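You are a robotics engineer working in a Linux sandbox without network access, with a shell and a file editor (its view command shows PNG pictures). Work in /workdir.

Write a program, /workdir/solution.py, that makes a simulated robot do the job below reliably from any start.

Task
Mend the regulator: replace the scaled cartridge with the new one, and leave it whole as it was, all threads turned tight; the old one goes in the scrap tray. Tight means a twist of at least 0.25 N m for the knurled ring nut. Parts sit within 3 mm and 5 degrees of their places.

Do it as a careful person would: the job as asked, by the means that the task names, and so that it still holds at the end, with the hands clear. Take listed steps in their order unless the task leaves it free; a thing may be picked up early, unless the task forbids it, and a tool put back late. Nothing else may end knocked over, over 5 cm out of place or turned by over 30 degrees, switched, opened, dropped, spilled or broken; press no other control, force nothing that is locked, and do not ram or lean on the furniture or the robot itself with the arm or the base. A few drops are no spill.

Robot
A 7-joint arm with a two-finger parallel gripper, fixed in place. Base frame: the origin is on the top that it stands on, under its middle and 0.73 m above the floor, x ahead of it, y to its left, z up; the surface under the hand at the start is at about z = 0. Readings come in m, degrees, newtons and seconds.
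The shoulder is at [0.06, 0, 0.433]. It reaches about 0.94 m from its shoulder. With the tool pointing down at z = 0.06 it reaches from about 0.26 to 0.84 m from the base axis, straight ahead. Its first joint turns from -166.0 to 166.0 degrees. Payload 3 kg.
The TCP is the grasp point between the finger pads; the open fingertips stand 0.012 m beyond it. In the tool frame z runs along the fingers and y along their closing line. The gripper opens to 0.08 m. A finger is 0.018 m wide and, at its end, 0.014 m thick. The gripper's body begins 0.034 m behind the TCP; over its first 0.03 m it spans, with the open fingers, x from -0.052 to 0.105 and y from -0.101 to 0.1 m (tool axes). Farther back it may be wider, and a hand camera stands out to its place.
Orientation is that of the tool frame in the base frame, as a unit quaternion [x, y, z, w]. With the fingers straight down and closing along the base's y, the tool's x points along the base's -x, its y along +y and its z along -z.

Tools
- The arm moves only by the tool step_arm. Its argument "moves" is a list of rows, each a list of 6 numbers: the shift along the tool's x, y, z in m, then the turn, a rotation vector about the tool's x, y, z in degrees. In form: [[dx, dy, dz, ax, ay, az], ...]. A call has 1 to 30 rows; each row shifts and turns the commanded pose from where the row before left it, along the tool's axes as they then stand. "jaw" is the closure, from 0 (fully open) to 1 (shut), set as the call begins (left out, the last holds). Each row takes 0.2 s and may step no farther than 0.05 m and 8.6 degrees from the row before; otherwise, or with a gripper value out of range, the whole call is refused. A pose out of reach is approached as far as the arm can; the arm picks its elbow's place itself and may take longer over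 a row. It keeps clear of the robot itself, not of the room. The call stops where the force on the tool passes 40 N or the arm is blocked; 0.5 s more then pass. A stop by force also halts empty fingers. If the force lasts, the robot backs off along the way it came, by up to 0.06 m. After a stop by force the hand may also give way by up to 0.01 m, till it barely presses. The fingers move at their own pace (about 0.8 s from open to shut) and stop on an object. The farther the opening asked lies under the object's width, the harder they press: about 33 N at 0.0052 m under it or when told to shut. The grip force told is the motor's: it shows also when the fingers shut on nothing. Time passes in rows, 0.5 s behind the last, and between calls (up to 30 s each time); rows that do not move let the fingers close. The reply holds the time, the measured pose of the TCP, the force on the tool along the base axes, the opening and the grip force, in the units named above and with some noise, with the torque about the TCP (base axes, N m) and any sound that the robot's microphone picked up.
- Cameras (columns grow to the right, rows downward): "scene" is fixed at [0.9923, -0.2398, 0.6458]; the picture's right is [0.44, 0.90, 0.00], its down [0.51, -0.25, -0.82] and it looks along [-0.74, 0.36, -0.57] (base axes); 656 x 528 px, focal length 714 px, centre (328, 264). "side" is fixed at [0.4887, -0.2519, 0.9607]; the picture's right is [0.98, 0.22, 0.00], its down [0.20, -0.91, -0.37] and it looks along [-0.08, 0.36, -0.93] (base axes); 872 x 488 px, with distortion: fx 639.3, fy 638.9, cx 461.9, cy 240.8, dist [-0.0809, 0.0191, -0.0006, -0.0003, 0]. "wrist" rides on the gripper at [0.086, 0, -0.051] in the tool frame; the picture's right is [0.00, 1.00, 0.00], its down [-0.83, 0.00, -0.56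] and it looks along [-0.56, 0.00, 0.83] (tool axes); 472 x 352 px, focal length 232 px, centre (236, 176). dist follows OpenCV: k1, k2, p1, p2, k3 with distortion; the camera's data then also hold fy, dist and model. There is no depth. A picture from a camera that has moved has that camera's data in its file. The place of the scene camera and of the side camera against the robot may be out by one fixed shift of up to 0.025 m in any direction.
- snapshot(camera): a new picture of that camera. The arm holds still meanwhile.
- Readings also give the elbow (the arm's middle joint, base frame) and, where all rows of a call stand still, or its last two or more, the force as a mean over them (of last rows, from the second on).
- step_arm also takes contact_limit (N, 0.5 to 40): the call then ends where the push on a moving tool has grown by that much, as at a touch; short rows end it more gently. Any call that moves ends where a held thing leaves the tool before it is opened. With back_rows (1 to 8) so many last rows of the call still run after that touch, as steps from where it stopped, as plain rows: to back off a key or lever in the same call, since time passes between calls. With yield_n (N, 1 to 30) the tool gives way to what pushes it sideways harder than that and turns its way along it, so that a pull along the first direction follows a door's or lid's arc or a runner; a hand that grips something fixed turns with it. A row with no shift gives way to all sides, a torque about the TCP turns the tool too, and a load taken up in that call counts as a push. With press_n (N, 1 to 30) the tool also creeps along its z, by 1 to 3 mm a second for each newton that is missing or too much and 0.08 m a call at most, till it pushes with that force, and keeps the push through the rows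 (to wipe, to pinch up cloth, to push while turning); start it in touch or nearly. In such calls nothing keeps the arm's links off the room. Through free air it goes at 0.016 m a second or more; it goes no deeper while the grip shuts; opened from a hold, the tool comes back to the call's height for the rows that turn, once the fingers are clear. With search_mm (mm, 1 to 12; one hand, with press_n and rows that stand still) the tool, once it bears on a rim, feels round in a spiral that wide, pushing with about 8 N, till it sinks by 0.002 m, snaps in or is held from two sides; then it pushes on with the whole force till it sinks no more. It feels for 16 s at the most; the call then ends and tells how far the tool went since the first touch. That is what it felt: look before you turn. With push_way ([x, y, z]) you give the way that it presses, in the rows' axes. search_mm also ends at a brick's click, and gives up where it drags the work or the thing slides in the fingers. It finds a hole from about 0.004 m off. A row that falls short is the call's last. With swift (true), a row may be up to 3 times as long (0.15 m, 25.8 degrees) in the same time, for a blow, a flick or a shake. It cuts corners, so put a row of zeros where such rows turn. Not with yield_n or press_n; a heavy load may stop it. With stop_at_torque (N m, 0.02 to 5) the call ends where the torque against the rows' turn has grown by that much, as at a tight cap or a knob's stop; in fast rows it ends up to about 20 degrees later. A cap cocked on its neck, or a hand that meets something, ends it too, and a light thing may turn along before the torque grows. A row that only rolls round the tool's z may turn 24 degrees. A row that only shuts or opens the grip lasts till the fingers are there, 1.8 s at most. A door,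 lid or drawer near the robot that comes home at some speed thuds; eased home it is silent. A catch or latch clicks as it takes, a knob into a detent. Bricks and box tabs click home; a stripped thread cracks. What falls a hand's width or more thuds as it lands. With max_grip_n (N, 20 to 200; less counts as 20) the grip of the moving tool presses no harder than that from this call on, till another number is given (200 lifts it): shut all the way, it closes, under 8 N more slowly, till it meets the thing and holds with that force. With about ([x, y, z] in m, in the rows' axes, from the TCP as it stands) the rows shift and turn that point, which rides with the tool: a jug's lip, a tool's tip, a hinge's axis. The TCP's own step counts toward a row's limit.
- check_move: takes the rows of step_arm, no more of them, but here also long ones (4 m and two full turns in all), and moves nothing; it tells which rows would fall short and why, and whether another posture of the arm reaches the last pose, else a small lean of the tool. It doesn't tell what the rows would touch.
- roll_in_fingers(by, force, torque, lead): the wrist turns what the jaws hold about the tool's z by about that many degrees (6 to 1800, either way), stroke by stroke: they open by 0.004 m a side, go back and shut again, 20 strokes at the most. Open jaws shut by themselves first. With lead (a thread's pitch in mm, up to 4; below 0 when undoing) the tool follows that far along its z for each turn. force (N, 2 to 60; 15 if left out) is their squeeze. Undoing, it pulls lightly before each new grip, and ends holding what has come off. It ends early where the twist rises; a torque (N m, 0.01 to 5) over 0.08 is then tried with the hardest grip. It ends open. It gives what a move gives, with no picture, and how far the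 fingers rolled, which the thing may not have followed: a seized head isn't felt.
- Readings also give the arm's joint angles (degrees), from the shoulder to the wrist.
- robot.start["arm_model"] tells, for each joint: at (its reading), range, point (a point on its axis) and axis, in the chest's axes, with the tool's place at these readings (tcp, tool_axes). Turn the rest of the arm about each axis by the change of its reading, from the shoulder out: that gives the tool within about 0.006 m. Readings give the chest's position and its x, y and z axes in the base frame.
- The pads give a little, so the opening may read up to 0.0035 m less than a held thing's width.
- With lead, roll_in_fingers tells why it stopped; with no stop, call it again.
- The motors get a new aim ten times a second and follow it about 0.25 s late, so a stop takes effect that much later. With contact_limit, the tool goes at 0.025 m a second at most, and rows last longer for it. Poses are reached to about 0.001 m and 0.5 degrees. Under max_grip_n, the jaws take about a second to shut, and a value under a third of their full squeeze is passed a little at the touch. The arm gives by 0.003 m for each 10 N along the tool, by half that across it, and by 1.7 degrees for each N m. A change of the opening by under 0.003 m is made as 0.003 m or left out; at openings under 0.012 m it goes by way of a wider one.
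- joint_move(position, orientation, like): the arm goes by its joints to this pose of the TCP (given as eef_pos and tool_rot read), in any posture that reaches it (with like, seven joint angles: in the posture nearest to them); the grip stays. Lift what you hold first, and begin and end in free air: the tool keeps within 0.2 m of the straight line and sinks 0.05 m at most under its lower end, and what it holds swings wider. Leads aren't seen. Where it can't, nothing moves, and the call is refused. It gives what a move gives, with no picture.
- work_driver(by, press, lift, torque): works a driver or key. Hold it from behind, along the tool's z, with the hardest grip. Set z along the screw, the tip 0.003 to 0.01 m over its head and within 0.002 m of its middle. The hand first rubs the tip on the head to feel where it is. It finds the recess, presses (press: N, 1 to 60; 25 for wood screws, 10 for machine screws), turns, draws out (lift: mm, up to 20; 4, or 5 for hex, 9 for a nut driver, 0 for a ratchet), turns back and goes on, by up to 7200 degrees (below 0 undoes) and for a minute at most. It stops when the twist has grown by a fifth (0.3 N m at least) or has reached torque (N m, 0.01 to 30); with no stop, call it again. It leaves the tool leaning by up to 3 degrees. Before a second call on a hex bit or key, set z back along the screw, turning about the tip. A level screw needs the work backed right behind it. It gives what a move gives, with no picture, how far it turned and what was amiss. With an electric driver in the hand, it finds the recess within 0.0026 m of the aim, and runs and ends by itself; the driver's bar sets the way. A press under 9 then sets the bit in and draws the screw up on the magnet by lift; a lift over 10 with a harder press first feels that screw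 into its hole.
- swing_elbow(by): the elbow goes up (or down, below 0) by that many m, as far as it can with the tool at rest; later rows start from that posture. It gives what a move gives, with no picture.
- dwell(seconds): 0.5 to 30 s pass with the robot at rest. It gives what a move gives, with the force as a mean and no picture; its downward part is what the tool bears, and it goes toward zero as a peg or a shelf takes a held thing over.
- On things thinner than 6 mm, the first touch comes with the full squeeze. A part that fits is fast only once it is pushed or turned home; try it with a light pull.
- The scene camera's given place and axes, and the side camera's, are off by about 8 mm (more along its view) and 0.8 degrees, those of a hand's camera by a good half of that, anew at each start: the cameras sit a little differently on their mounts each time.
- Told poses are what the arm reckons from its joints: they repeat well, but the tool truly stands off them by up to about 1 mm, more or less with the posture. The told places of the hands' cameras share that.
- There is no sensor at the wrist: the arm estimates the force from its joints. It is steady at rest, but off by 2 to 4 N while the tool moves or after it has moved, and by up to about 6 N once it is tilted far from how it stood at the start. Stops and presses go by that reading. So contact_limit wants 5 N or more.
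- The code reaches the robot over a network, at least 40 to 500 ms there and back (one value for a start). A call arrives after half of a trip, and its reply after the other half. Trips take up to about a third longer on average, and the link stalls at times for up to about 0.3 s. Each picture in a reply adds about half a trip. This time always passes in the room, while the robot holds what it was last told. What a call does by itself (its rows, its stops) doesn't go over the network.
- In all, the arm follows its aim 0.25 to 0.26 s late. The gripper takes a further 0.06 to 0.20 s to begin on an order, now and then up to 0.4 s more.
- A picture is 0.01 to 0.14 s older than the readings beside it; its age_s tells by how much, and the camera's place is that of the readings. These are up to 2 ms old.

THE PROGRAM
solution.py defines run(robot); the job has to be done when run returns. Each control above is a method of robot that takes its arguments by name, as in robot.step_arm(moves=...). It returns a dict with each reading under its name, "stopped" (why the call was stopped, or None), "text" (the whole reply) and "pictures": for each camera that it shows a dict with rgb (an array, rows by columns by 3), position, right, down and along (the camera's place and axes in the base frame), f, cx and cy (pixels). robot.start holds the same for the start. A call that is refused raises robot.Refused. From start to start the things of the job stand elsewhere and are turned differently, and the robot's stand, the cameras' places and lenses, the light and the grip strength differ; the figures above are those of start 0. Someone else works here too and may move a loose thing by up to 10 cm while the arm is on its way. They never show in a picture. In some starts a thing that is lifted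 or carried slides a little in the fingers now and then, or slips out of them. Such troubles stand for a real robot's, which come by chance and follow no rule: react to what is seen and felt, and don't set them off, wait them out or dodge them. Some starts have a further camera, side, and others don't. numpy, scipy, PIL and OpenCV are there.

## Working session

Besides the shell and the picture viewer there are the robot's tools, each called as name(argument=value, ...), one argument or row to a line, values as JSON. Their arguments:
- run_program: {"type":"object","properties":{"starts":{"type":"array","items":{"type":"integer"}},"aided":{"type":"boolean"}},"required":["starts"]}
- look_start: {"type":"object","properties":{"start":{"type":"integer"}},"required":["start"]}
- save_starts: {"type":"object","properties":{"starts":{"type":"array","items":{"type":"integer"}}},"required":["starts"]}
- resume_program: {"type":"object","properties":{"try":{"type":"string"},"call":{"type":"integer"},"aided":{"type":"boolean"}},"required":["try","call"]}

Start 0 reads:
time_s: 0.0
eef_pos: [0.4194, 0.2915, 0.4141]
tool_rot: [-0.001, 1.0, 0.0, 0.001]
force: [0.0, 0.0, 0.0]
moment: [0.0, 0.0, 0.0]
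opening: 0.08
grasp_force: 0.0
joint angles: [37.2, -13.4, 1.8, 136.2, 0.4, 57.2, 38.6]
elbow: [0.0642, 0.0061, 0.76]
chest position: [-0.0, -0.0, 0.4331]
chest axes: [[1.0, -0.0002, 0.0], [0.0002, 1.0, 0.0], [0.0, 0.0, 1.0]]
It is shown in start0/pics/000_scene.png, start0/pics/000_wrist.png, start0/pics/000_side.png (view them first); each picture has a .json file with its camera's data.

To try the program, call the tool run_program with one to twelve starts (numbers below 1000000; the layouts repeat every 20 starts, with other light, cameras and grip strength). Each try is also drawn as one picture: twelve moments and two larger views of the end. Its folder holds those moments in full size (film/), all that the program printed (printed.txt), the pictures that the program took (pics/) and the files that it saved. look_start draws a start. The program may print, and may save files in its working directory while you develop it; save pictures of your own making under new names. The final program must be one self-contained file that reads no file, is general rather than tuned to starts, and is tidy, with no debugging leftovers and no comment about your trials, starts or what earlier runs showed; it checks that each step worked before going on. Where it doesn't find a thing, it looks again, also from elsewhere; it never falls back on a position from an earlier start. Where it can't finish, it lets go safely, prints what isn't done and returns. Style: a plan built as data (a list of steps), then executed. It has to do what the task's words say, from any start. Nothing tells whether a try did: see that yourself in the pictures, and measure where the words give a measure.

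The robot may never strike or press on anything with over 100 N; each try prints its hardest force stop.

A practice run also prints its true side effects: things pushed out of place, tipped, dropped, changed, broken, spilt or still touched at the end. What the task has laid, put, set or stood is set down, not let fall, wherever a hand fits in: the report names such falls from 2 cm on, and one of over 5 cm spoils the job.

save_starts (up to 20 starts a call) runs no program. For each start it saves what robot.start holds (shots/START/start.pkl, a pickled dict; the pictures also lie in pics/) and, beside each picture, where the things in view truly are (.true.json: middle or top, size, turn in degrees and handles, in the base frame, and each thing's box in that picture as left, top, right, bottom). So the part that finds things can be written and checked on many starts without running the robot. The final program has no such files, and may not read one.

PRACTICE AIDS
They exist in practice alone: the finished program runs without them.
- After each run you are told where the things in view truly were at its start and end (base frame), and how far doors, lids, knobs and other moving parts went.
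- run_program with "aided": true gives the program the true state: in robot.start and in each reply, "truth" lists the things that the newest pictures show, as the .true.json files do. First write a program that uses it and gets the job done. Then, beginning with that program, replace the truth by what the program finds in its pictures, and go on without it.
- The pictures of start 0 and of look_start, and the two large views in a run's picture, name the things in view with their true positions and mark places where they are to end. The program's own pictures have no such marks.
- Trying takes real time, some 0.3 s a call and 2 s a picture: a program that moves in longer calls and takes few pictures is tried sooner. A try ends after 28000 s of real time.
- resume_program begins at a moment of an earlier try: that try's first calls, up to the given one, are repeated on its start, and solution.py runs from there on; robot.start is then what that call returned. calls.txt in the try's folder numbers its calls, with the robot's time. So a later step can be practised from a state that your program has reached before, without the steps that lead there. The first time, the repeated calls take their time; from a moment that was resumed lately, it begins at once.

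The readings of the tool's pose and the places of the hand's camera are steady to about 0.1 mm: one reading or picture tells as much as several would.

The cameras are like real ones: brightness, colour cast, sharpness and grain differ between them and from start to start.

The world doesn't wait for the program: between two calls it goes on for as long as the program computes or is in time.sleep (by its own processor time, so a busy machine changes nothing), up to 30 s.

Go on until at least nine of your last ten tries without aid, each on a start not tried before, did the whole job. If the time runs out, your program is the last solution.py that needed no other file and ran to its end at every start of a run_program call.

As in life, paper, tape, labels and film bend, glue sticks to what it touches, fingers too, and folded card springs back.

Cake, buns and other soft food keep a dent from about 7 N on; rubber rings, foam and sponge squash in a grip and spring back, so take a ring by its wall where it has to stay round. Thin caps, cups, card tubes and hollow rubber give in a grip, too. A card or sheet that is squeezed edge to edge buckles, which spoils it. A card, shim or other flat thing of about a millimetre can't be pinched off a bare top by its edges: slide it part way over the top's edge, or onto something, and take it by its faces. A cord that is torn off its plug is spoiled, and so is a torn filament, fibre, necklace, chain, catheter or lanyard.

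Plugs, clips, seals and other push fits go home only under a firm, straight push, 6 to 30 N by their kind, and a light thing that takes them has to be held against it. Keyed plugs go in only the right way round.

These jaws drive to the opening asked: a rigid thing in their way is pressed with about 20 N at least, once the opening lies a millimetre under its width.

```bash
cd /workdir; ls -laR . | head -50; cat start0/pics/*.json; python3 -c "import numpy, scipy, cv2, PIL; print(numpy.__version__, scipy.__version__, cv2.__version__, PIL.__version__)"; nproc; free -g
```

```text
.:
total 16
drwxr-xr-x  4 agent agent 4096 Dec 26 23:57 .
drwxr-xr-x 22 root  root  4096 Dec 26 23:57 ..
drwxr-xr-x  2 agent agent 4096 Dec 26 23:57 pics
drwxr-xr-x  3 agent agent 4096 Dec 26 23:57 start0

./pics:
total 8
drwxr-xr-x 2 agent agent 4096 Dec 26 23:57 .
drwxr-xr-x 4 agent agent 4096 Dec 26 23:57 ..

./start0:
total 12
drwxr-xr-x 3 agent agent 4096 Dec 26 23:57 .
drwxr-xr-x 4 agent agent 4096 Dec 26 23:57 ..
drwxr-xr-x 2 agent agent 4096 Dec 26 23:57 pics

./start0/pics:
total 1316
drwxr-xr-x 2 agent agent   4096 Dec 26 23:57 .
drwxr-xr-x 3 agent agent   4096 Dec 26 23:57 ..
-rw-r--r-- 1 agent agent    193 Jan  1  1970 000_scene.json
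-rw-r--r-- 1 agent agent 519520 Jan  1  1970 000_scene.png
-rw-r--r-- 1 agent agent    277 Jan  1  1970 000_side.json
-rw-r--r-- 1 agent agent 551578 Jan  1  1970 000_side.png
-rw-r--r-- 1 agent agent    197 Jan  1  1970 000_wrist.json
-rw-r--r-- 1 agent agent 250138 Jan  1  1970 000_wrist.png
{"position": [0.9923, -0.2398, 0.6458], "right": [0.442, 0.897, 0.0], "down": [0.507, -0.2498, -0.8249], "along": [-0.74, 0.3646, -0.5653], "f": 713.6, "cx": 328.0, "cy": 264.0, "age_s": 0.086}{"position": [0.4887, -0.2519, 0.9607], "right": [0.9757, 0.2191, 0.0], "down": [0.2038, -0.9076, -0.3669], "along": [-0.0804, 0.358, -0.9302], "f": 639.3, "cx": 461.9, "cy": 240.8, "fy": 638.9, "dist": [-0.0809, 0.0191, -0.0006, -0.0003, 0], "model": "radial", "age_s": 0.069}{"position": [0.3325, 0.2918, 0.4643], "right": [-0.0007, 1.0, -0.0009], "down": [0.8258, 0.0011, 0.5639], "along": [0.5639, -0.0003, -0.8258], "f": 231.6, "cx": 236.0, "cy": 176.0, "age_s": 0.081}2.3.5 1.16.1 4.12.0 12.3.0
2
               total        used        free      shared  buff/cache   available
Mem:               3           0           3           0           0           3
Swap:              0           0           0
```

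View /workdir/start0/pics/000_scene.png

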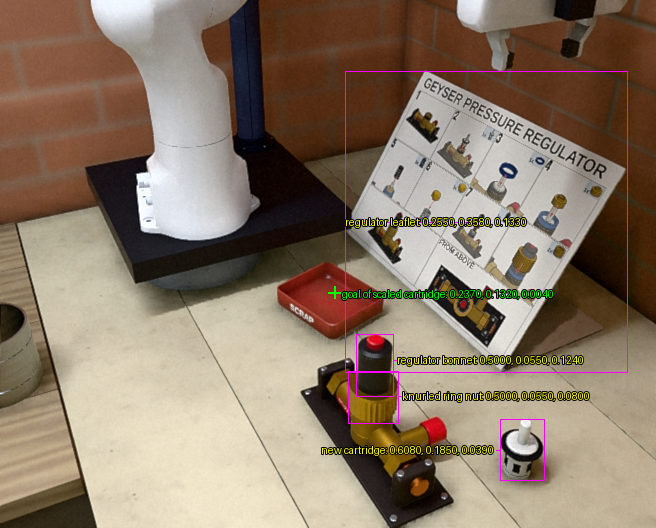

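View /workdir/start0/pics/000_wrist.png

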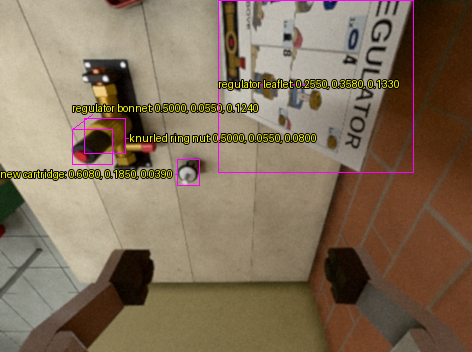

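View /workdir/start0/pics/000_side.png

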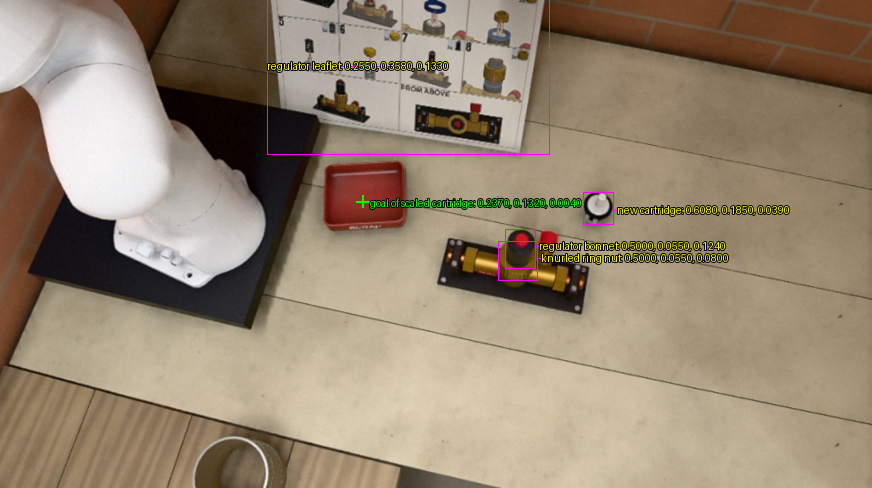

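save_starts(
  starts=[0,1,2,3,4,5,6,7,8,9,10,11,12,13,14,15,16,17,18,19],
)

```text
shots/0: start.pkl, pics/000_scene.true.json, pics/000_wrist.true.json, pics/000_side.true.json
shots/1: start.pkl, pics/000_scene.true.json, pics/000_wrist.true.json, pics/000_side.true.json
shots/2: start.pkl, pics/000_scene.true.json, pics/000_wrist.true.json, pics/000_side.true.json
shots/3: start.pkl, pics/000_scene.true.json, pics/000_wrist.true.json, pics/000_side.true.json
shots/4: start.pkl, pics/000_scene.true.json, pics/000_wrist.true.json, pics/000_side.true.json
shots/5: start.pkl, pics/000_scene.true.json, pics/000_wrist.true.json, pics/000_side.true.json
shots/6: start.pkl, pics/000_scene.true.json, pics/000_wrist.true.json, pics/000_side.true.json
shots/7: start.pkl, pics/000_scene.true.json, pics/000_wrist.true.json, pics/000_side.true.json
shots/8: start.pkl, pics/000_scene.true.json, pics/000_wrist.true.json, pics/000_side.true.json
shots/9: start.pkl, pics/000_scene.true.json, pics/000_wrist.true.json, pics/000_side.true.json
shots/10: start.pkl, pics/000_scene.true.json, pics/000_wrist.true.json, pics/000_side.true.json
shots/11: start.pkl, pics/000_scene.true.json, pics/000_wrist.true.json, pics/000_side.true.json
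shots/12: start.pkl, pics/000_scene.true.json, pics/000_wrist.true.json, pics/000_side.true.json
shots/13: start.pkl, pics/000_scene.true.json, pics/000_wrist.true.json, pics/000_side.true.json
shots/14: start.pkl, pics/000_scene.true.json, pics/000_wrist.true.json, pics/000_side.true.json
shots/15: start.pkl, pics/000_scene.true.json, pics/000_wrist.true.json, pics/000_side.true.json
shots/16: start.pkl, pics/000_scene.true.json, pics/000_wrist.true.json, pics/000_side.true.json
shots/17: start.pkl, pics/000_scene.true.json, pics/000_wrist.true.json, pics/000_side.true.json
shots/18: start.pkl, pics/000_scene.true.json, pics/000_wrist.true.json, pics/000_side.true.json
shots/19: start.pkl, pics/000_scene.true.json, pics/000_wrist.true.json, pics/000_side.true.json
```

```bash
cd /workdir; ls shots/0 shots/0/pics; cat shots/0/pics/000_scene.true.json; echo; python3 -c "
import pickle
d=pickle.load(open('shots/0/start.pkl','rb'))
for k,v in d.items():
    if k=='pictures':
        for c,p in v.items(): print(c,{a:(b if a!='rgb' else b.shape) for a,b in p.items()})
    else: print(k,v)
"
python3 - <<'E'
import json,glob
for s in range(20):
    th={}
    for f in glob.glob(f'shots/{s}/pics/*.true.json'):
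        d=json.load(open(f))
        for t in (d if isinstance(d,list) else d.get('things',d)):
            th[t['name']]=t
    print(s)
    for n,t in th.items(): print('   ',{k:v for k,v in t.items() if k!='box'})
E
```

```text
shots/0:
pics
start.pkl

shots/0/pics:
000_scene.json
000_scene.png
000_scene.true.json
000_side.json
000_side.png
000_side.true.json
000_wrist.json
000_wrist.png
000_wrist.true.json
{"time_s": 0.0, "things": [{"name": "new cartridge", "centre": [0.608, 0.185, 0.039], "size": [0.047, 0.047, 0.077], "yaw": -19.0, "tilt": 0, "foot_top_z": [0.0, 0.077], "box": [500, 419, 544, 480]}, {"name": "regulator bonnet", "centre": [0.5, 0.055, 0.124], "size": [0.047, 0.047, 0.074], "yaw": 0.0, "tilt": 0, "foot_top_z": [0.087, 0.161], "box": [356, 334, 393, 396]}, {"name": "knurled ring nut", "centre": [0.5, 0.055, 0.08], "size": [0.056, 0.056, 0.033], "yaw": 0.0, "tilt": 0, "foot_top_z": [0.064, 0.097], "box": [348, 371, 398, 423]}, {"name": "scrap", "top": [0.237, 0.132, 0.004], "size": [0.124, 0.104], "yaw": 16.0}, {"name": "regulator leaflet", "centre": [0.255, 0.358, 0.133], "size": [0.42, 0.193, 0.265], "yaw": 2.0, "tilt": 0, "foot_top_z": [0.0, 0.265], "box": [345, 71, 627, 372]}]}
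stopped None
text time_s: 0.0
eef_pos: [0.4194, 0.2915, 0.4141]
tool_rot: [-0.001, 1.0, 0.0, 0.001]
force: [0.0, 0.0, 0.0]
moment: [0.0, 0.0, 0.0]
opening: 0.08
grasp_force: 0.0
joint angles: [37.2, -13.4, 1.8, 136.2, 0.4, 57.2, 38.6]
elbow: [0.0642, 0.0061, 0.76]
chest position: [-0.0, -0.0, 0.4331]
chest axes: [[1.0, -0.0002, 0.0], [0.0002, 1.0, 0.0], [0.0, 0.0, 1.0]]
time_s 0.0
eef_pos [0.4194, 0.2915, 0.4141]
tool_rot [-0.001, 1.0, 0.0, 0.001]
force [0.0, 0.0, 0.0]
moment [0.0, 0.0, 0.0]
opening 0.08
grasp_force 0.0
joint angles [37.2, -13.4, 1.8, 136.2, 0.4, 57.2, 38.6]
elbow [0.0642, 0.0061, 0.76]
chest position [-0.0, -0.0, 0.4331]
chest axes [[1.0, -0.0002, 0.0], [0.0002, 1.0, 0.0], [0.0, 0.0, 1.0]]
scene {'position': array([ 0.9923, -0.2398,  0.6458]), 'right': array([0.442, 0.897, 0.   ]), 'down': array([ 0.507 , -0.2498, -0.8249]), 'along': array([-0.74  ,  0.3646, -0.5653]), 'f': 713.6, 'cx': 328.0, 'cy': 264.0, 'age_s': 0.086, 'rgb': (528, 656, 3)}
wrist {'position': array([0.3325, 0.2918, 0.4643]), 'right': array([-7.e-04,  1.e+00, -9.e-04]), 'down': array([0.8258, 0.0011, 0.5639]), 'along': array([ 5.639e-01, -3.000e-04, -8.258e-01]), 'f': 231.6, 'cx': 236.0, 'cy': 176.0, 'age_s': 0.081, 'rgb': (352, 472, 3)}
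side {'position': array([ 0.4887, -0.2519,  0.9607]), 'right': array([0.9757, 0.2191, 0.    ]), 'down': array([ 0.2038, -0.9076, -0.3669]), 'along': array([-0.0804,  0.358 , -0.9302]), 'f': 639.3, 'cx': 461.9, 'cy': 240.8, 'fy': 638.9, 'dist': array([-0.0809,  0.0191, -0.0006, -0.0003,  0.    ]), 'model': 'radial', 'age_s': 0.069, 'rgb': (488, 872, 3)}
arm_model {'at': [37.19, -13.41, 1.83, 136.16, 0.44, 57.19, 38.65], 'range': [[-164.0, 164.0], [-99.0, 99.0], [-164.0, 164.0], [6.0, 174.0], [-164.0, 164.0], [-33.0, 179.0], [-209.0, 119.0]], 'point': [[0.06, 0.0, 0.0], [0.06, 0.0, 0.0], [0.0016, -0.0443, 0.3074], [0.0639, 0.0063, 0.3265], [0.3503, 0.2367, 0.1882], [0.3503, 0.2367, 0.1882], [0.4191, 0.2917, 0.0813]], 'axis': [[0.0, 0.0, 1.0], [-0.6044, 0.7967, 0.0], [-0.1848, -0.1402, 0.9727], [-0.6289, 0.7774, -0.0074], [0.6564, 0.5258, -0.541], [-0.6257, 0.7801, -0.0009], [0.0014, -0.0001, -1.0]], 'slides': [False, False, False, False, False, False, False], 'tcp': [0.4193, 0.2917, -0.0187], 'tool_axes': [[-1.0, -0.0015, -0.0014], [-0.0015, 1.0, -0.0001], [0.0014, -0.0001, -1.0]]}
0
    {'name': 'new cartridge', 'centre': [0.608, 0.185, 0.039], 'size': [0.047, 0.047, 0.077], 'yaw': -19.0, 'tilt': 0, 'foot_top_z': [0.0, 0.077]}
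    {'name': 'regulator bonnet', 'centre': [0.5, 0.055, 0.124], 'size': [0.047, 0.047, 0.074], 'yaw': 0.0, 'tilt': 0, 'foot_top_z': [0.087, 0.161]}
    {'name': 'knurled ring nut', 'centre': [0.5, 0.055, 0.08], 'size': [0.056, 0.056, 0.033], 'yaw': 0.0, 'tilt': 0, 'foot_top_z': [0.064, 0.097]}
    {'name': 'scrap', 'top': [0.237, 0.132, 0.004], 'size': [0.124, 0.104], 'yaw': 16.0}
    {'name': 'regulator leaflet', 'centre': [0.255, 0.358, 0.133], 'size': [0.42, 0.193, 0.265], 'yaw': 2.0, 'tilt': 0, 'foot_top_z': [0.0, 0.265]}
1
    {'name': 'new cartridge', 'centre': [0.278, 0.519, 0.039], 'size': [0.047, 0.047, 0.077], 'yaw': 166.0, 'tilt': 0, 'foot_top_z': [0.0, 0.077]}
    {'name': 'regulator bonnet', 'centre': [0.244, 0.393, 0.124], 'size': [0.047, 0.047, 0.074], 'yaw': 45.0, 'tilt': 0, 'foot_top_z': [0.087, 0.161]}
    {'name': 'knurled ring nut', 'centre': [0.244, 0.393, 0.08], 'size': [0.056, 0.056, 0.033], 'yaw': 45.0, 'tilt': 0, 'foot_top_z': [0.064, 0.097]}
    {'name': 'scrap', 'top': [0.043, 0.361, 0.004], 'size': [0.124, 0.104], 'yaw': 78.0}
    {'name': 'regulator leaflet', 'centre': [-0.053, 0.57, 0.133], 'size': [0.42, 0.193, 0.265], 'yaw': 42.0, 'tilt': 0, 'foot_top_z': [0.0, 0.265]}
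    {'name': 'scrap tray', 'centre': [0.043, 0.361, 0.015], 'size': [0.13, 0.11, 0.03], 'yaw': 78.0, 'tilt': 0, 'foot_top_z': [0.0, 0.03]}
2
    {'name': 'new cartridge', 'centre': [0.694, 0.114, 0.039], 'size': [0.047, 0.047, 0.077], 'yaw': -136.0, 'tilt': 0, 'foot_top_z': [0.0, 0.077]}
    {'name': 'regulator bonnet', 'centre': [0.5, 0.055, 0.124], 'size': [0.047, 0.047, 0.074], 'yaw': 0.0, 'tilt': 0, 'foot_top_z': [0.087, 0.161]}
    {'name': 'knurled ring nut', 'centre': [0.5, 0.055, 0.08], 'size': [0.056, 0.056, 0.033], 'yaw': 0.0, 'tilt': 0, 'foot_top_z': [0.064, 0.097]}
    {'name': 'scrap', 'top': [0.484, 0.27, 0.004], 'size': [0.124, 0.104], 'yaw': -98.0}
    {'name': 'scrap tray', 'centre': [0.484, 0.27, 0.015], 'size': [0.13, 0.11, 0.03], 'yaw': -98.0, 'tilt': 0, 'foot_top_z': [0.0, 0.03]}
    {'name': 'regulator leaflet', 'centre': [0.144, 0.293, 0.133], 'size': [0.42, 0.193, 0.265], 'yaw': -9.0, 'tilt': 0, 'foot_top_z': [0.0, 0.265]}
3
    {'name': 'new cartridge', 'centre': [0.536, 0.277, 0.039], 'size': [0.047, 0.047, 0.077], 'yaw': 12.0, 'tilt': 0, 'foot_top_z': [0.0, 0.077]}
    {'name': 'regulator bonnet', 'centre': [0.45, 0.105, 0.124], 'size': [0.047, 0.047, 0.074], 'yaw': 0.0, 'tilt': 0, 'foot_top_z': [0.087, 0.161]}
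    {'name': 'knurled ring nut', 'centre': [0.45, 0.105, 0.08], 'size': [0.056, 0.056, 0.033], 'yaw': 0.0, 'tilt': 0, 'foot_top_z': [0.064, 0.097]}
    {'name': 'scrap', 'top': [0.363, 0.232, 0.004], 'size': [0.124, 0.104], 'yaw': -10.0}
    {'name': 'scrap tray', 'centre': [0.363, 0.232, 0.015], 'size': [0.13, 0.11, 0.03], 'yaw': -10.0, 'tilt': 0, 'foot_top_z': [0.0, 0.03]}
4
    {'name': 'new cartridge', 'centre': [0.592, -0.182, 0.039], 'size': [0.047, 0.047, 0.077], 'yaw': -180.0, 'tilt': 0, 'foot_top_z': [0.0, 0.077]}
    {'name': 'regulator bonnet', 'centre': [0.392, -0.173, 0.124], 'size': [0.047, 0.047, 0.074], 'yaw': -45.0, 'tilt': 0, 'foot_top_z': [0.087, 0.161]}
    {'name': 'knurled ring nut', 'centre': [0.392, -0.173, 0.08], 'size': [0.056, 0.056, 0.033], 'yaw': -45.0, 'tilt': 0, 'foot_top_z': [0.064, 0.097]}
    {'name': 'scrap', 'top': [0.284, 0.075, 0.004], 'size': [0.124, 0.104], 'yaw': -63.0}
    {'name': 'regulator leaflet', 'centre': [0.403, 0.271, 0.133], 'size': [0.42, 0.193, 0.265], 'yaw': -39.0, 'tilt': 0, 'foot_top_z': [0.0, 0.265]}
5
    {'name': 'new cartridge', 'centre': [0.346, 0.082, 0.039], 'size': [0.047, 0.047, 0.077], 'yaw': 27.0, 'tilt': 0, 'foot_top_z': [0.0, 0.077]}
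    {'name': 'regulator bonnet', 'centre': [0.205, 0.25, 0.124], 'size': [0.047, 0.047, 0.074], 'yaw': -90.0, 'tilt': 0, 'foot_top_z': [0.087, 0.161]}
    {'name': 'knurled ring nut', 'centre': [0.205, 0.25, 0.08], 'size': [0.056, 0.056, 0.033], 'yaw': -90.0, 'tilt': 0, 'foot_top_z': [0.064, 0.097]}
    {'name': 'scrap', 'top': [0.265, 0.519, 0.004], 'size': [0.124, 0.104], 'yaw': -65.0}
    {'name': 'regulator leaflet', 'centre': [0.509, 0.41, 0.133], 'size': [0.42, 0.193, 0.265], 'yaw': -91.0, 'tilt': 0, 'foot_top_z': [0.0, 0.265]}
    {'name': 'scrap tray', 'centre': [0.265, 0.519, 0.015], 'size': [0.13, 0.11, 0.03], 'yaw': -65.0, 'tilt': 0, 'foot_top_z': [0.0, 0.03]}
6
    {'name': 'new cartridge', 'centre': [0.344, 0.482, 0.039], 'size': [0.047, 0.047, 0.077], 'yaw': -136.0, 'tilt': 0, 'foot_top_z': [0.0, 0.077]}
    {'name': 'regulator bonnet', 'centre': [0.244, 0.463, 0.124], 'size': [0.047, 0.047, 0.074], 'yaw': 45.0, 'tilt': 0, 'foot_top_z': [0.087, 0.161]}
    {'name': 'knurled ring nut', 'centre': [0.244, 0.463, 0.08], 'size': [0.056, 0.056, 0.033], 'yaw': 45.0, 'tilt': 0, 'foot_top_z': [0.064, 0.097]}
    {'name': 'scrap', 'top': [0.036, 0.332, 0.004], 'size': [0.124, 0.104], 'yaw': 69.0}
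7
    {'name': 'new cartridge', 'centre': [0.568, 0.224, 0.039], 'size': [0.047, 0.047, 0.077], 'yaw': -115.0, 'tilt': 0, 'foot_top_z': [0.0, 0.077]}
    {'name': 'regulator bonnet', 'centre': [0.5, 0.055, 0.124], 'size': [0.047, 0.047, 0.074], 'yaw': 0.0, 'tilt': 0, 'foot_top_z': [0.087, 0.161]}
    {'name': 'knurled ring nut', 'centre': [0.5, 0.055, 0.08], 'size': [0.056, 0.056, 0.033], 'yaw': 0.0, 'tilt': 0, 'foot_top_z': [0.064, 0.097]}
    {'name': 'scrap', 'top': [0.331, 0.199, 0.004], 'size': [0.124, 0.104], 'yaw': -6.0}
    {'name': 'scrap tray', 'centre': [0.331, 0.199, 0.015], 'size': [0.13, 0.11, 0.03], 'yaw': -6.0, 'tilt': 0, 'foot_top_z': [0.0, 0.03]}
8
    {'name': 'new cartridge', 'centre': [0.504, -0.335, 0.039], 'size': [0.047, 0.047, 0.077], 'yaw': -171.0, 'tilt': 0, 'foot_top_z': [0.0, 0.077]}
    {'name': 'regulator bonnet', 'centre': [0.357, -0.209, 0.124], 'size': [0.047, 0.047, 0.074], 'yaw': -45.0, 'tilt': 0, 'foot_top_z': [0.087, 0.161]}
    {'name': 'knurled ring nut', 'centre': [0.357, -0.209, 0.08], 'size': [0.056, 0.056, 0.033], 'yaw': -45.0, 'tilt': 0, 'foot_top_z': [0.064, 0.097]}
    {'name': 'scrap', 'top': [0.257, 0.01, 0.004], 'size': [0.124, 0.104], 'yaw': -37.0}
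    {'name': 'scrap tray', 'centre': [0.257, 0.01, 0.015], 'size': [0.13, 0.11, 0.03], 'yaw': -37.0, 'tilt': 0, 'foot_top_z': [0.0, 0.03]}
9
    {'name': 'new cartridge', 'centre': [0.532, 0.129, 0.039], 'size': [0.047, 0.047, 0.077], 'yaw': 138.0, 'tilt': 0, 'foot_top_z': [0.0, 0.077]}
    {'name': 'regulator bonnet', 'centre': [0.5, 0.205, 0.124], 'size': [0.047, 0.047, 0.074], 'yaw': 0.0, 'tilt': 0, 'foot_top_z': [0.087, 0.161]}
    {'name': 'knurled ring nut', 'centre': [0.5, 0.205, 0.08], 'size': [0.056, 0.056, 0.033], 'yaw': 0.0, 'tilt': 0, 'foot_top_z': [0.064, 0.097]}
    {'name': 'scrap', 'top': [0.363, 0.348, 0.004], 'size': [0.124, 0.104], 'yaw': -13.0}
    {'name': 'scrap tray', 'centre': [0.363, 0.348, 0.015], 'size': [0.13, 0.11, 0.03], 'yaw': -13.0, 'tilt': 0, 'foot_top_z': [0.0, 0.03]}
10
    {'name': 'new cartridge', 'centre': [0.381, 0.646, 0.039], 'size': [0.047, 0.047, 0.077], 'yaw': 108.0, 'tilt': 0, 'foot_top_z': [0.0, 0.077]}
    {'name': 'regulator bonnet', 'centre': [0.244, 0.463, 0.124], 'size': [0.047, 0.047, 0.074], 'yaw': 45.0, 'tilt': 0, 'foot_top_z': [0.087, 0.161]}
    {'name': 'knurled ring nut', 'centre': [0.244, 0.463, 0.08], 'size': [0.056, 0.056, 0.033], 'yaw': 45.0, 'tilt': 0, 'foot_top_z': [0.064, 0.097]}
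    {'name': 'scrap', 'top': [0.022, 0.347, 0.004], 'size': [0.124, 0.104], 'yaw': 19.0}
    {'name': 'regulator leaflet', 'centre': [-0.168, 0.522, 0.133], 'size': [0.42, 0.193, 0.265], 'yaw': 38.0, 'tilt': 0, 'foot_top_z': [0.0, 0.265]}
    {'name': 'scrap tray', 'centre': [0.022, 0.347, 0.015], 'size': [0.13, 0.11, 0.03], 'yaw': 19.0, 'tilt': 0, 'foot_top_z': [0.0, 0.03]}
11
    {'name': 'new cartridge', 'centre': [0.631, 0.105, 0.039], 'size': [0.047, 0.047, 0.077], 'yaw': -50.0, 'tilt': 0, 'foot_top_z': [0.0, 0.077]}
    {'name': 'regulator bonnet', 'centre': [0.5, 0.105, 0.124], 'size': [0.047, 0.047, 0.074], 'yaw': 0.0, 'tilt': 0, 'foot_top_z': [0.087, 0.161]}
    {'name': 'knurled ring nut', 'centre': [0.5, 0.105, 0.08], 'size': [0.056, 0.056, 0.033], 'yaw': 0.0, 'tilt': 0, 'foot_top_z': [0.064, 0.097]}
    {'name': 'scrap', 'top': [0.309, 0.212, 0.004], 'size': [0.124, 0.104], 'yaw': -13.0}
12
    {'name': 'new cartridge', 'centre': [0.148, -0.691, 0.039], 'size': [0.047, 0.047, 0.077], 'yaw': 108.0, 'tilt': 0, 'foot_top_z': [0.0, 0.077]}
    {'name': 'regulator bonnet', 'centre': [0.055, -0.45, 0.124], 'size': [0.047, 0.047, 0.074], 'yaw': -90.0, 'tilt': 0, 'foot_top_z': [0.087, 0.161]}
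    {'name': 'knurled ring nut', 'centre': [0.055, -0.45, 0.08], 'size': [0.056, 0.056, 0.033], 'yaw': -90.0, 'tilt': 0, 'foot_top_z': [0.064, 0.097]}
    {'name': 'scrap', 'top': [0.161, -0.182, 0.004], 'size': [0.124, 0.104], 'yaw': -73.0}
13
    {'name': 'new cartridge', 'centre': [0.672, 0.013, 0.039], 'size': [0.047, 0.047, 0.077], 'yaw': 160.0, 'tilt': 0, 'foot_top_z': [0.0, 0.077]}
    {'name': 'regulator bonnet', 'centre': [0.5, 0.055, 0.124], 'size': [0.047, 0.047, 0.074], 'yaw': 0.0, 'tilt': 0, 'foot_top_z': [0.087, 0.161]}
    {'name': 'knurled ring nut', 'centre': [0.5, 0.055, 0.08], 'size': [0.056, 0.056, 0.033], 'yaw': 0.0, 'tilt': 0, 'foot_top_z': [0.064, 0.097]}
    {'name': 'scrap', 'top': [0.313, 0.165, 0.004], 'size': [0.124, 0.104], 'yaw': 24.0}
    {'name': 'regulator leaflet', 'centre': [0.288, 0.392, 0.133], 'size': [0.42, 0.193, 0.265], 'yaw': 7.0, 'tilt': 0, 'foot_top_z': [0.0, 0.265]}
    {'name': 'scrap tray', 'centre': [0.313, 0.165, 0.015], 'size': [0.13, 0.11, 0.03], 'yaw': 24.0, 'tilt': 0, 'foot_top_z': [0.0, 0.03]}
14
    {'name': 'new cartridge', 'centre': [0.265, 0.294, 0.039], 'size': [0.047, 0.047, 0.077], 'yaw': -46.0, 'tilt': 0, 'foot_top_z': [0.0, 0.077]}
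    {'name': 'regulator bonnet', 'centre': [0.155, 0.4, 0.124], 'size': [0.047, 0.047, 0.074], 'yaw': -90.0, 'tilt': 0, 'foot_top_z': [0.087, 0.161]}
    {'name': 'knurled ring nut', 'centre': [0.155, 0.4, 0.08], 'size': [0.056, 0.056, 0.033], 'yaw': -90.0, 'tilt': 0, 'foot_top_z': [0.064, 0.097]}
    {'name': 'scrap', 'top': [0.158, 0.609, 0.004], 'size': [0.124, 0.104], 'yaw': -108.0}
    {'name': 'regulator leaflet', 'centre': [0.489, 0.641, 0.133], 'size': [0.42, 0.193, 0.265], 'yaw': -98.0, 'tilt': 0, 'foot_top_z': [0.0, 0.265]}
15
    {'name': 'new cartridge', 'centre': [0.53, -0.283, 0.039], 'size': [0.047, 0.047, 0.077], 'yaw': -13.0, 'tilt': 0, 'foot_top_z': [0.0, 0.077]}
    {'name': 'regulator bonnet', 'centre': [0.286, -0.209, 0.124], 'size': [0.047, 0.047, 0.074], 'yaw': -45.0, 'tilt': 0, 'foot_top_z': [0.087, 0.161]}
    {'name': 'knurled ring nut', 'centre': [0.286, -0.209, 0.08], 'size': [0.056, 0.056, 0.033], 'yaw': -45.0, 'tilt': 0, 'foot_top_z': [0.064, 0.097]}
    {'name': 'scrap', 'top': [0.292, -0.011, 0.004], 'size': [0.124, 0.104], 'yaw': -79.0}
16
    {'name': 'new cartridge', 'centre': [0.314, 0.28, 0.039], 'size': [0.047, 0.047, 0.077], 'yaw': 85.0, 'tilt': 0, 'foot_top_z': [0.0, 0.077]}
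    {'name': 'regulator bonnet', 'centre': [0.205, 0.25, 0.124], 'size': [0.047, 0.047, 0.074], 'yaw': -90.0, 'tilt': 0, 'foot_top_z': [0.087, 0.161]}
    {'name': 'knurled ring nut', 'centre': [0.205, 0.25, 0.08], 'size': [0.056, 0.056, 0.033], 'yaw': -90.0, 'tilt': 0, 'foot_top_z': [0.064, 0.097]}
    {'name': 'scrap', 'top': [0.226, 0.515, 0.004], 'size': [0.124, 0.104], 'yaw': -108.0}
    {'name': 'scrap tray', 'centre': [0.226, 0.515, 0.015], 'size': [0.13, 0.11, 0.03], 'yaw': -108.0, 'tilt': 0, 'foot_top_z': [0.0, 0.03]}
17
    {'name': 'new cartridge', 'centre': [0.324, 0.063, 0.039], 'size': [0.047, 0.047, 0.077], 'yaw': 117.0, 'tilt': 0, 'foot_top_z': [0.0, 0.077]}
    {'name': 'regulator bonnet', 'centre': [0.205, 0.25, 0.124], 'size': [0.047, 0.047, 0.074], 'yaw': -90.0, 'tilt': 0, 'foot_top_z': [0.087, 0.161]}
    {'name': 'knurled ring nut', 'centre': [0.205, 0.25, 0.08], 'size': [0.056, 0.056, 0.033], 'yaw': -90.0, 'tilt': 0, 'foot_top_z': [0.064, 0.097]}
    {'name': 'scrap', 'top': [0.215, 0.478, 0.004], 'size': [0.124, 0.104], 'yaw': -109.0}
    {'name': 'regulator leaflet', 'centre': [0.506, 0.463, 0.133], 'size': [0.42, 0.193, 0.265], 'yaw': -90.0, 'tilt': 0, 'foot_top_z': [0.0, 0.265]}
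18
    {'name': 'new cartridge', 'centre': [0.178, 0.663, 0.039], 'size': [0.047, 0.047, 0.077], 'yaw': -140.0, 'tilt': 0, 'foot_top_z': [0.0, 0.077]}
    {'name': 'regulator bonnet', 'centre': [0.208, 0.499, 0.124], 'size': [0.047, 0.047, 0.074], 'yaw': 45.0, 'tilt': 0, 'foot_top_z': [0.087, 0.161]}
    {'name': 'knurled ring nut', 'centre': [0.208, 0.499, 0.08], 'size': [0.056, 0.056, 0.033], 'yaw': 45.0, 'tilt': 0, 'foot_top_z': [0.064, 0.097]}
    {'name': 'scrap', 'top': [-0.008, 0.493, 0.004], 'size': [0.124, 0.104], 'yaw': 28.0}
19
    {'name': 'new cartridge', 'centre': [0.294, 0.419, 0.039], 'size': [0.047, 0.047, 0.077], 'yaw': 100.0, 'tilt': 0, 'foot_top_z': [0.0, 0.077]}
    {'name': 'regulator bonnet', 'centre': [0.155, 0.4, 0.124], 'size': [0.047, 0.047, 0.074], 'yaw': -90.0, 'tilt': 0, 'foot_top_z': [0.087, 0.161]}
    {'name': 'knurled ring nut', 'centre': [0.155, 0.4, 0.08], 'size': [0.056, 0.056, 0.033], 'yaw': -90.0, 'tilt': 0, 'foot_top_z': [0.064, 0.097]}
    {'name': 'scrap', 'top': [0.271, 0.654, 0.004], 'size': [0.124, 0.104], 'yaw': -115.0}
    {'name': 'burner jacket', 'centre': [-0.225, 0.707, 0.047], 'size': [0.1, 0.1, 0.094], 'yaw': 0.0, 'tilt': 0, 'foot_top_z': [0.0, 0.094]}
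    {'name': 'flame spreader', 'centre': [-0.3, 0.622, 0.014], 'size': [0.048, 0.048, 0.027], 'yaw': 0.0, 'tilt': 0, 'foot_top_z': [0.0, 0.027]}
```

```bash
cd /workdir; mkdir -p v; python3 - <<'E'
import pickle, numpy as np, cv2
for cam,name in (('scene','sc'),('wrist','wr'),('side','sd')):
    for half in (0,1):
        ims=[]
        for s in range(half*10,half*10+10):
            d=pickle.load(open(f'shots/{s}/start.pkl','rb'))
            p=d['pictures'].get(cam)
            im=p['rgb'][:,:,::-1].copy() if p else np.zeros((10,10,3),np.uint8)
            im=cv2.resize(im,(490,380) if cam!='side' else (490,280),interpolation=cv2.INTER_AREA)
            cv2.putText(im,str(s),(5,25),0,0.9,(0,255,255),2)
            ims.append(im)
        ims+= [np.zeros_like(ims[0])]*2
        cv2.imwrite(f'v/{name}{half}.jpg',np.vstack([np.hstack(ims[i:i+4]) for i in (0,4,8)]))
for s in range(20):
    d=pickle.load(open(f'shots/{s}/start.pkl','rb'))
    print(s,d['eef_pos'],d['tool_rot'],d['joint angles'],d['chest position'],{c:(p['rgb'].shape,p['f'],p.get('model')) for c,p in d['pictures'].items()})
E
```

```text
0 [0.4194, 0.2915, 0.4141] [-0.001, 1.0, 0.0, 0.001] [37.2, -13.4, 1.8, 136.2, 0.4, 57.2, 38.6] [-0.0, -0.0, 0.4331] {'scene': ((528, 656, 3), 713.6, None), 'wrist': ((352, 472, 3), 231.6, None), 'side': ((488, 872, 3), 639.3, 'radial')}
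1 [0.1908, 0.4499, 0.4039] [-0.002, 1.0, -0.001, 0.0] [71.4, -11.7, 2.3, 135.9, 0.5, 55.8, 73.2] [-0.0, -0.0001, 0.433] {'scene': ((528, 656, 3), 725.3, None), 'wrist': ((352, 472, 3), 231.6, None), 'side': ((488, 872, 3), 639.3, 'radial')}
2 [0.4218, 0.1829, 0.3846] [0.0, 1.0, 0.0, 0.0] [25.6, -21.4, 1.2, 148.5, 0.6, 52.9, 26.4] [0.0, -0.0001, 0.4331] {'scene': ((528, 656, 3), 725.3, None), 'wrist': ((352, 472, 3), 231.6, None), 'side': ((488, 872, 3), 639.3, 'radial')}
3 [0.4372, 0.088, 0.3811] [0.0, 1.0, 0.0, 0.0] [11.8, -24.6, 1.3, 151.8, 0.7, 52.8, 12.6] [-0.0001, -0.0001, 0.4332] {'scene': ((528, 656, 3), 725.3, None), 'wrist': ((352, 472, 3), 231.6, None), 'side': ((488, 872, 3), 420.9, 'radial')}
4 [0.4397, 0.1526, 0.4377] [0.0, 1.0, 0.001, 0.0] [20.1, -24.5, 1.7, 143.0, 0.9, 61.5, 21.2] [0.0, -0.0001, 0.4331] {'scene': ((528, 656, 3), 694.4, None), 'wrist': ((352, 472, 3), 231.6, None), 'side': ((488, 872, 3), 639.3, 'radial')}
5 [0.3361, 0.3533, 0.3671] [0.001, 1.0, 0.0, 0.0] [48.5, -12.2, 3.5, 142.4, 1.0, 49.8, 51.3] [0.0001, -0.0001, 0.433] {'scene': ((528, 656, 3), 701.8, None), 'wrist': ((352, 472, 3), 231.6, None), 'side': ((488, 872, 3), 639.3, 'radial')}
6 [0.3199, 0.3966, 0.3726] [-0.002, 1.0, 0.001, 0.001] [53.2, -8.4, 3.6, 137.4, 0.6, 50.8, 56.1] [0.0001, 0.0001, 0.433] {'scene': ((528, 656, 3), 725.3, None), 'wrist': ((352, 472, 3), 231.6, None), 'side': ((488, 872, 3), 639.3, 'radial')}
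7 [0.4409, -0.0338, 0.3566] [0.0, 1.0, 0.0, 0.0] [-4.9, -23.1, -0.2, 154.5, -0.1, 48.5, -5.0] [-0.0002, 0.0, 0.4331] {'scene': ((528, 656, 3), 725.3, None), 'wrist': ((352, 472, 3), 231.6, None), 'side': ((488, 872, 3), 612.4, 'radial')}
8 [0.3375, -0.236, 0.3463] [-0.001, 1.0, 0.0, 0.0] [-40.3, -25.5, 0.0, 158.3, 0.0, 47.2, -40.4] [-0.0, -0.0, 0.4329] {'scene': ((528, 656, 3), 295.2, None), 'wrist': ((352, 472, 3), 231.6, None), 'side': ((488, 872, 3), 639.3, 'radial')}
9 [0.4539, 0.2378, 0.3656] [0.001, 1.0, 0.001, 0.001] [27.7, -10.1, 3.3, 140.5, 0.8, 49.5, 30.6] [0.0, 0.0001, 0.433] {'scene': ((528, 656, 3), 725.3, None), 'wrist': ((352, 472, 3), 231.6, None), 'side': ((488, 872, 3), 639.3, 'radial')}
10 [-0.0483, 0.4315, 0.4204] [0.0, 1.0, 0.0, 0.0] [60.6, -22.6, 40.9, 138.2, 16.8, 60.3, 90.7] [-0.0001, -0.0001, 0.4331] {'scene': ((528, 656, 3), 672.1, None), 'wrist': ((352, 472, 3), 231.6, None), 'side': ((488, 872, 3), 639.3, 'radial')}
11 [0.4401, -0.0376, 0.3778] [0.001, 1.0, 0.0, 0.0] [-5.6, -25.3, -0.1, 153.0, 0.0, 52.4, -5.6] [0.0001, 0.0, 0.4331] {'scene': ((528, 656, 3), 683.3, None), 'wrist': ((352, 472, 3), 231.6, None), 'side': ((488, 872, 3), 544.5, 'radial')}
12 [0.0785, -0.3711, 0.4249] [0.0, 1.0, 0.0, 0.0] [-87.0, -31.0, -0.1, 150.0, -0.1, 61.0, -87.1] [-0.0002, 0.0, 0.4329] {'scene': ((528, 656, 3), 725.3, None), 'wrist': ((352, 472, 3), 231.6, None), 'side': ((488, 872, 3), 639.3, 'radial')}
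13 [0.5186, 0.2104, 0.3525] [0.0, 1.0, 0.0, 0.0] [23.8, -1.6, 0.8, 132.9, 0.0, 48.7, 24.6] [0.0, -0.0001, 0.4331] {'scene': ((528, 656, 3), 589.9, None), 'wrist': ((352, 472, 3), 231.6, None), 'side': ((488, 872, 3), 639.3, 'radial')}
14 [0.4435, 0.3414, 0.3985] [0.001, 1.0, 0.0, 0.0] [39.5, -3.7, 2.1, 128.0, 0.2, 55.7, 41.6] [-0.0001, -0.0002, 0.433] {'scene': ((528, 656, 3), 725.3, None), 'wrist': ((352, 472, 3), 231.6, None), 'side': ((488, 872, 3), 506.6, 'radial')}
15 [0.4145, -0.3112, 0.3471] [0.0, 1.0, 0.0, 0.0] [-41.0, -6.4, -0.3, 139.5, 0.0, 46.9, -41.2] [-0.0001, 0.0001, 0.4328] {'scene': ((528, 656, 3), 725.3, None), 'wrist': ((352, 472, 3), 231.6, None), 'side': ((488, 872, 3), 639.3, 'radial')}
16 [0.2545, 0.3839, 0.4143] [0.001, 1.0, 0.0, 0.0] [60.8, -19.1, 2.3, 141.7, 0.8, 57.4, 62.5] [-0.0001, -0.0001, 0.433] {'scene': ((528, 656, 3), 603.5, None), 'wrist': ((352, 472, 3), 231.6, None), 'side': ((488, 872, 3), 639.3, 'radial')}
17 [0.3531, 0.3114, 0.4389] [0.001, 1.0, 0.0, 0.001] [44.9, -21.2, 1.8, 139.8, 0.7, 61.3, 46.2] [0.0, -0.0001, 0.433] {'scene': ((528, 656, 3), 680.0, None), 'wrist': ((352, 472, 3), 231.6, None), 'side': ((488, 872, 3), 639.3, 'radial')}
18 [0.2259, 0.3118, 0.385] [0.0, 1.0, 0.0, 0.0] [61.1, -31.9, 0.9, 156.9, 0.6, 54.9, 61.5] [0.0002, -0.0001, 0.4328] {'scene': ((528, 656, 3), 725.3, None), 'wrist': ((352, 472, 3), 231.6, None), 'side': ((488, 872, 3), 626.4, 'radial')}
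19 [-0.1345, 0.4662, 0.3934] [0.001, 1.0, -0.001, 0.0] [58.2, -8.0, 53.4, 129.9, 7.8, 55.2, 106.9] [0.0, -0.0001, 0.4329] {'scene': ((528, 656, 3), 663.0, None), 'wrist': ((352, 472, 3), 231.6, None), 'side': ((488, 872, 3), 639.3, 'radial')}
```

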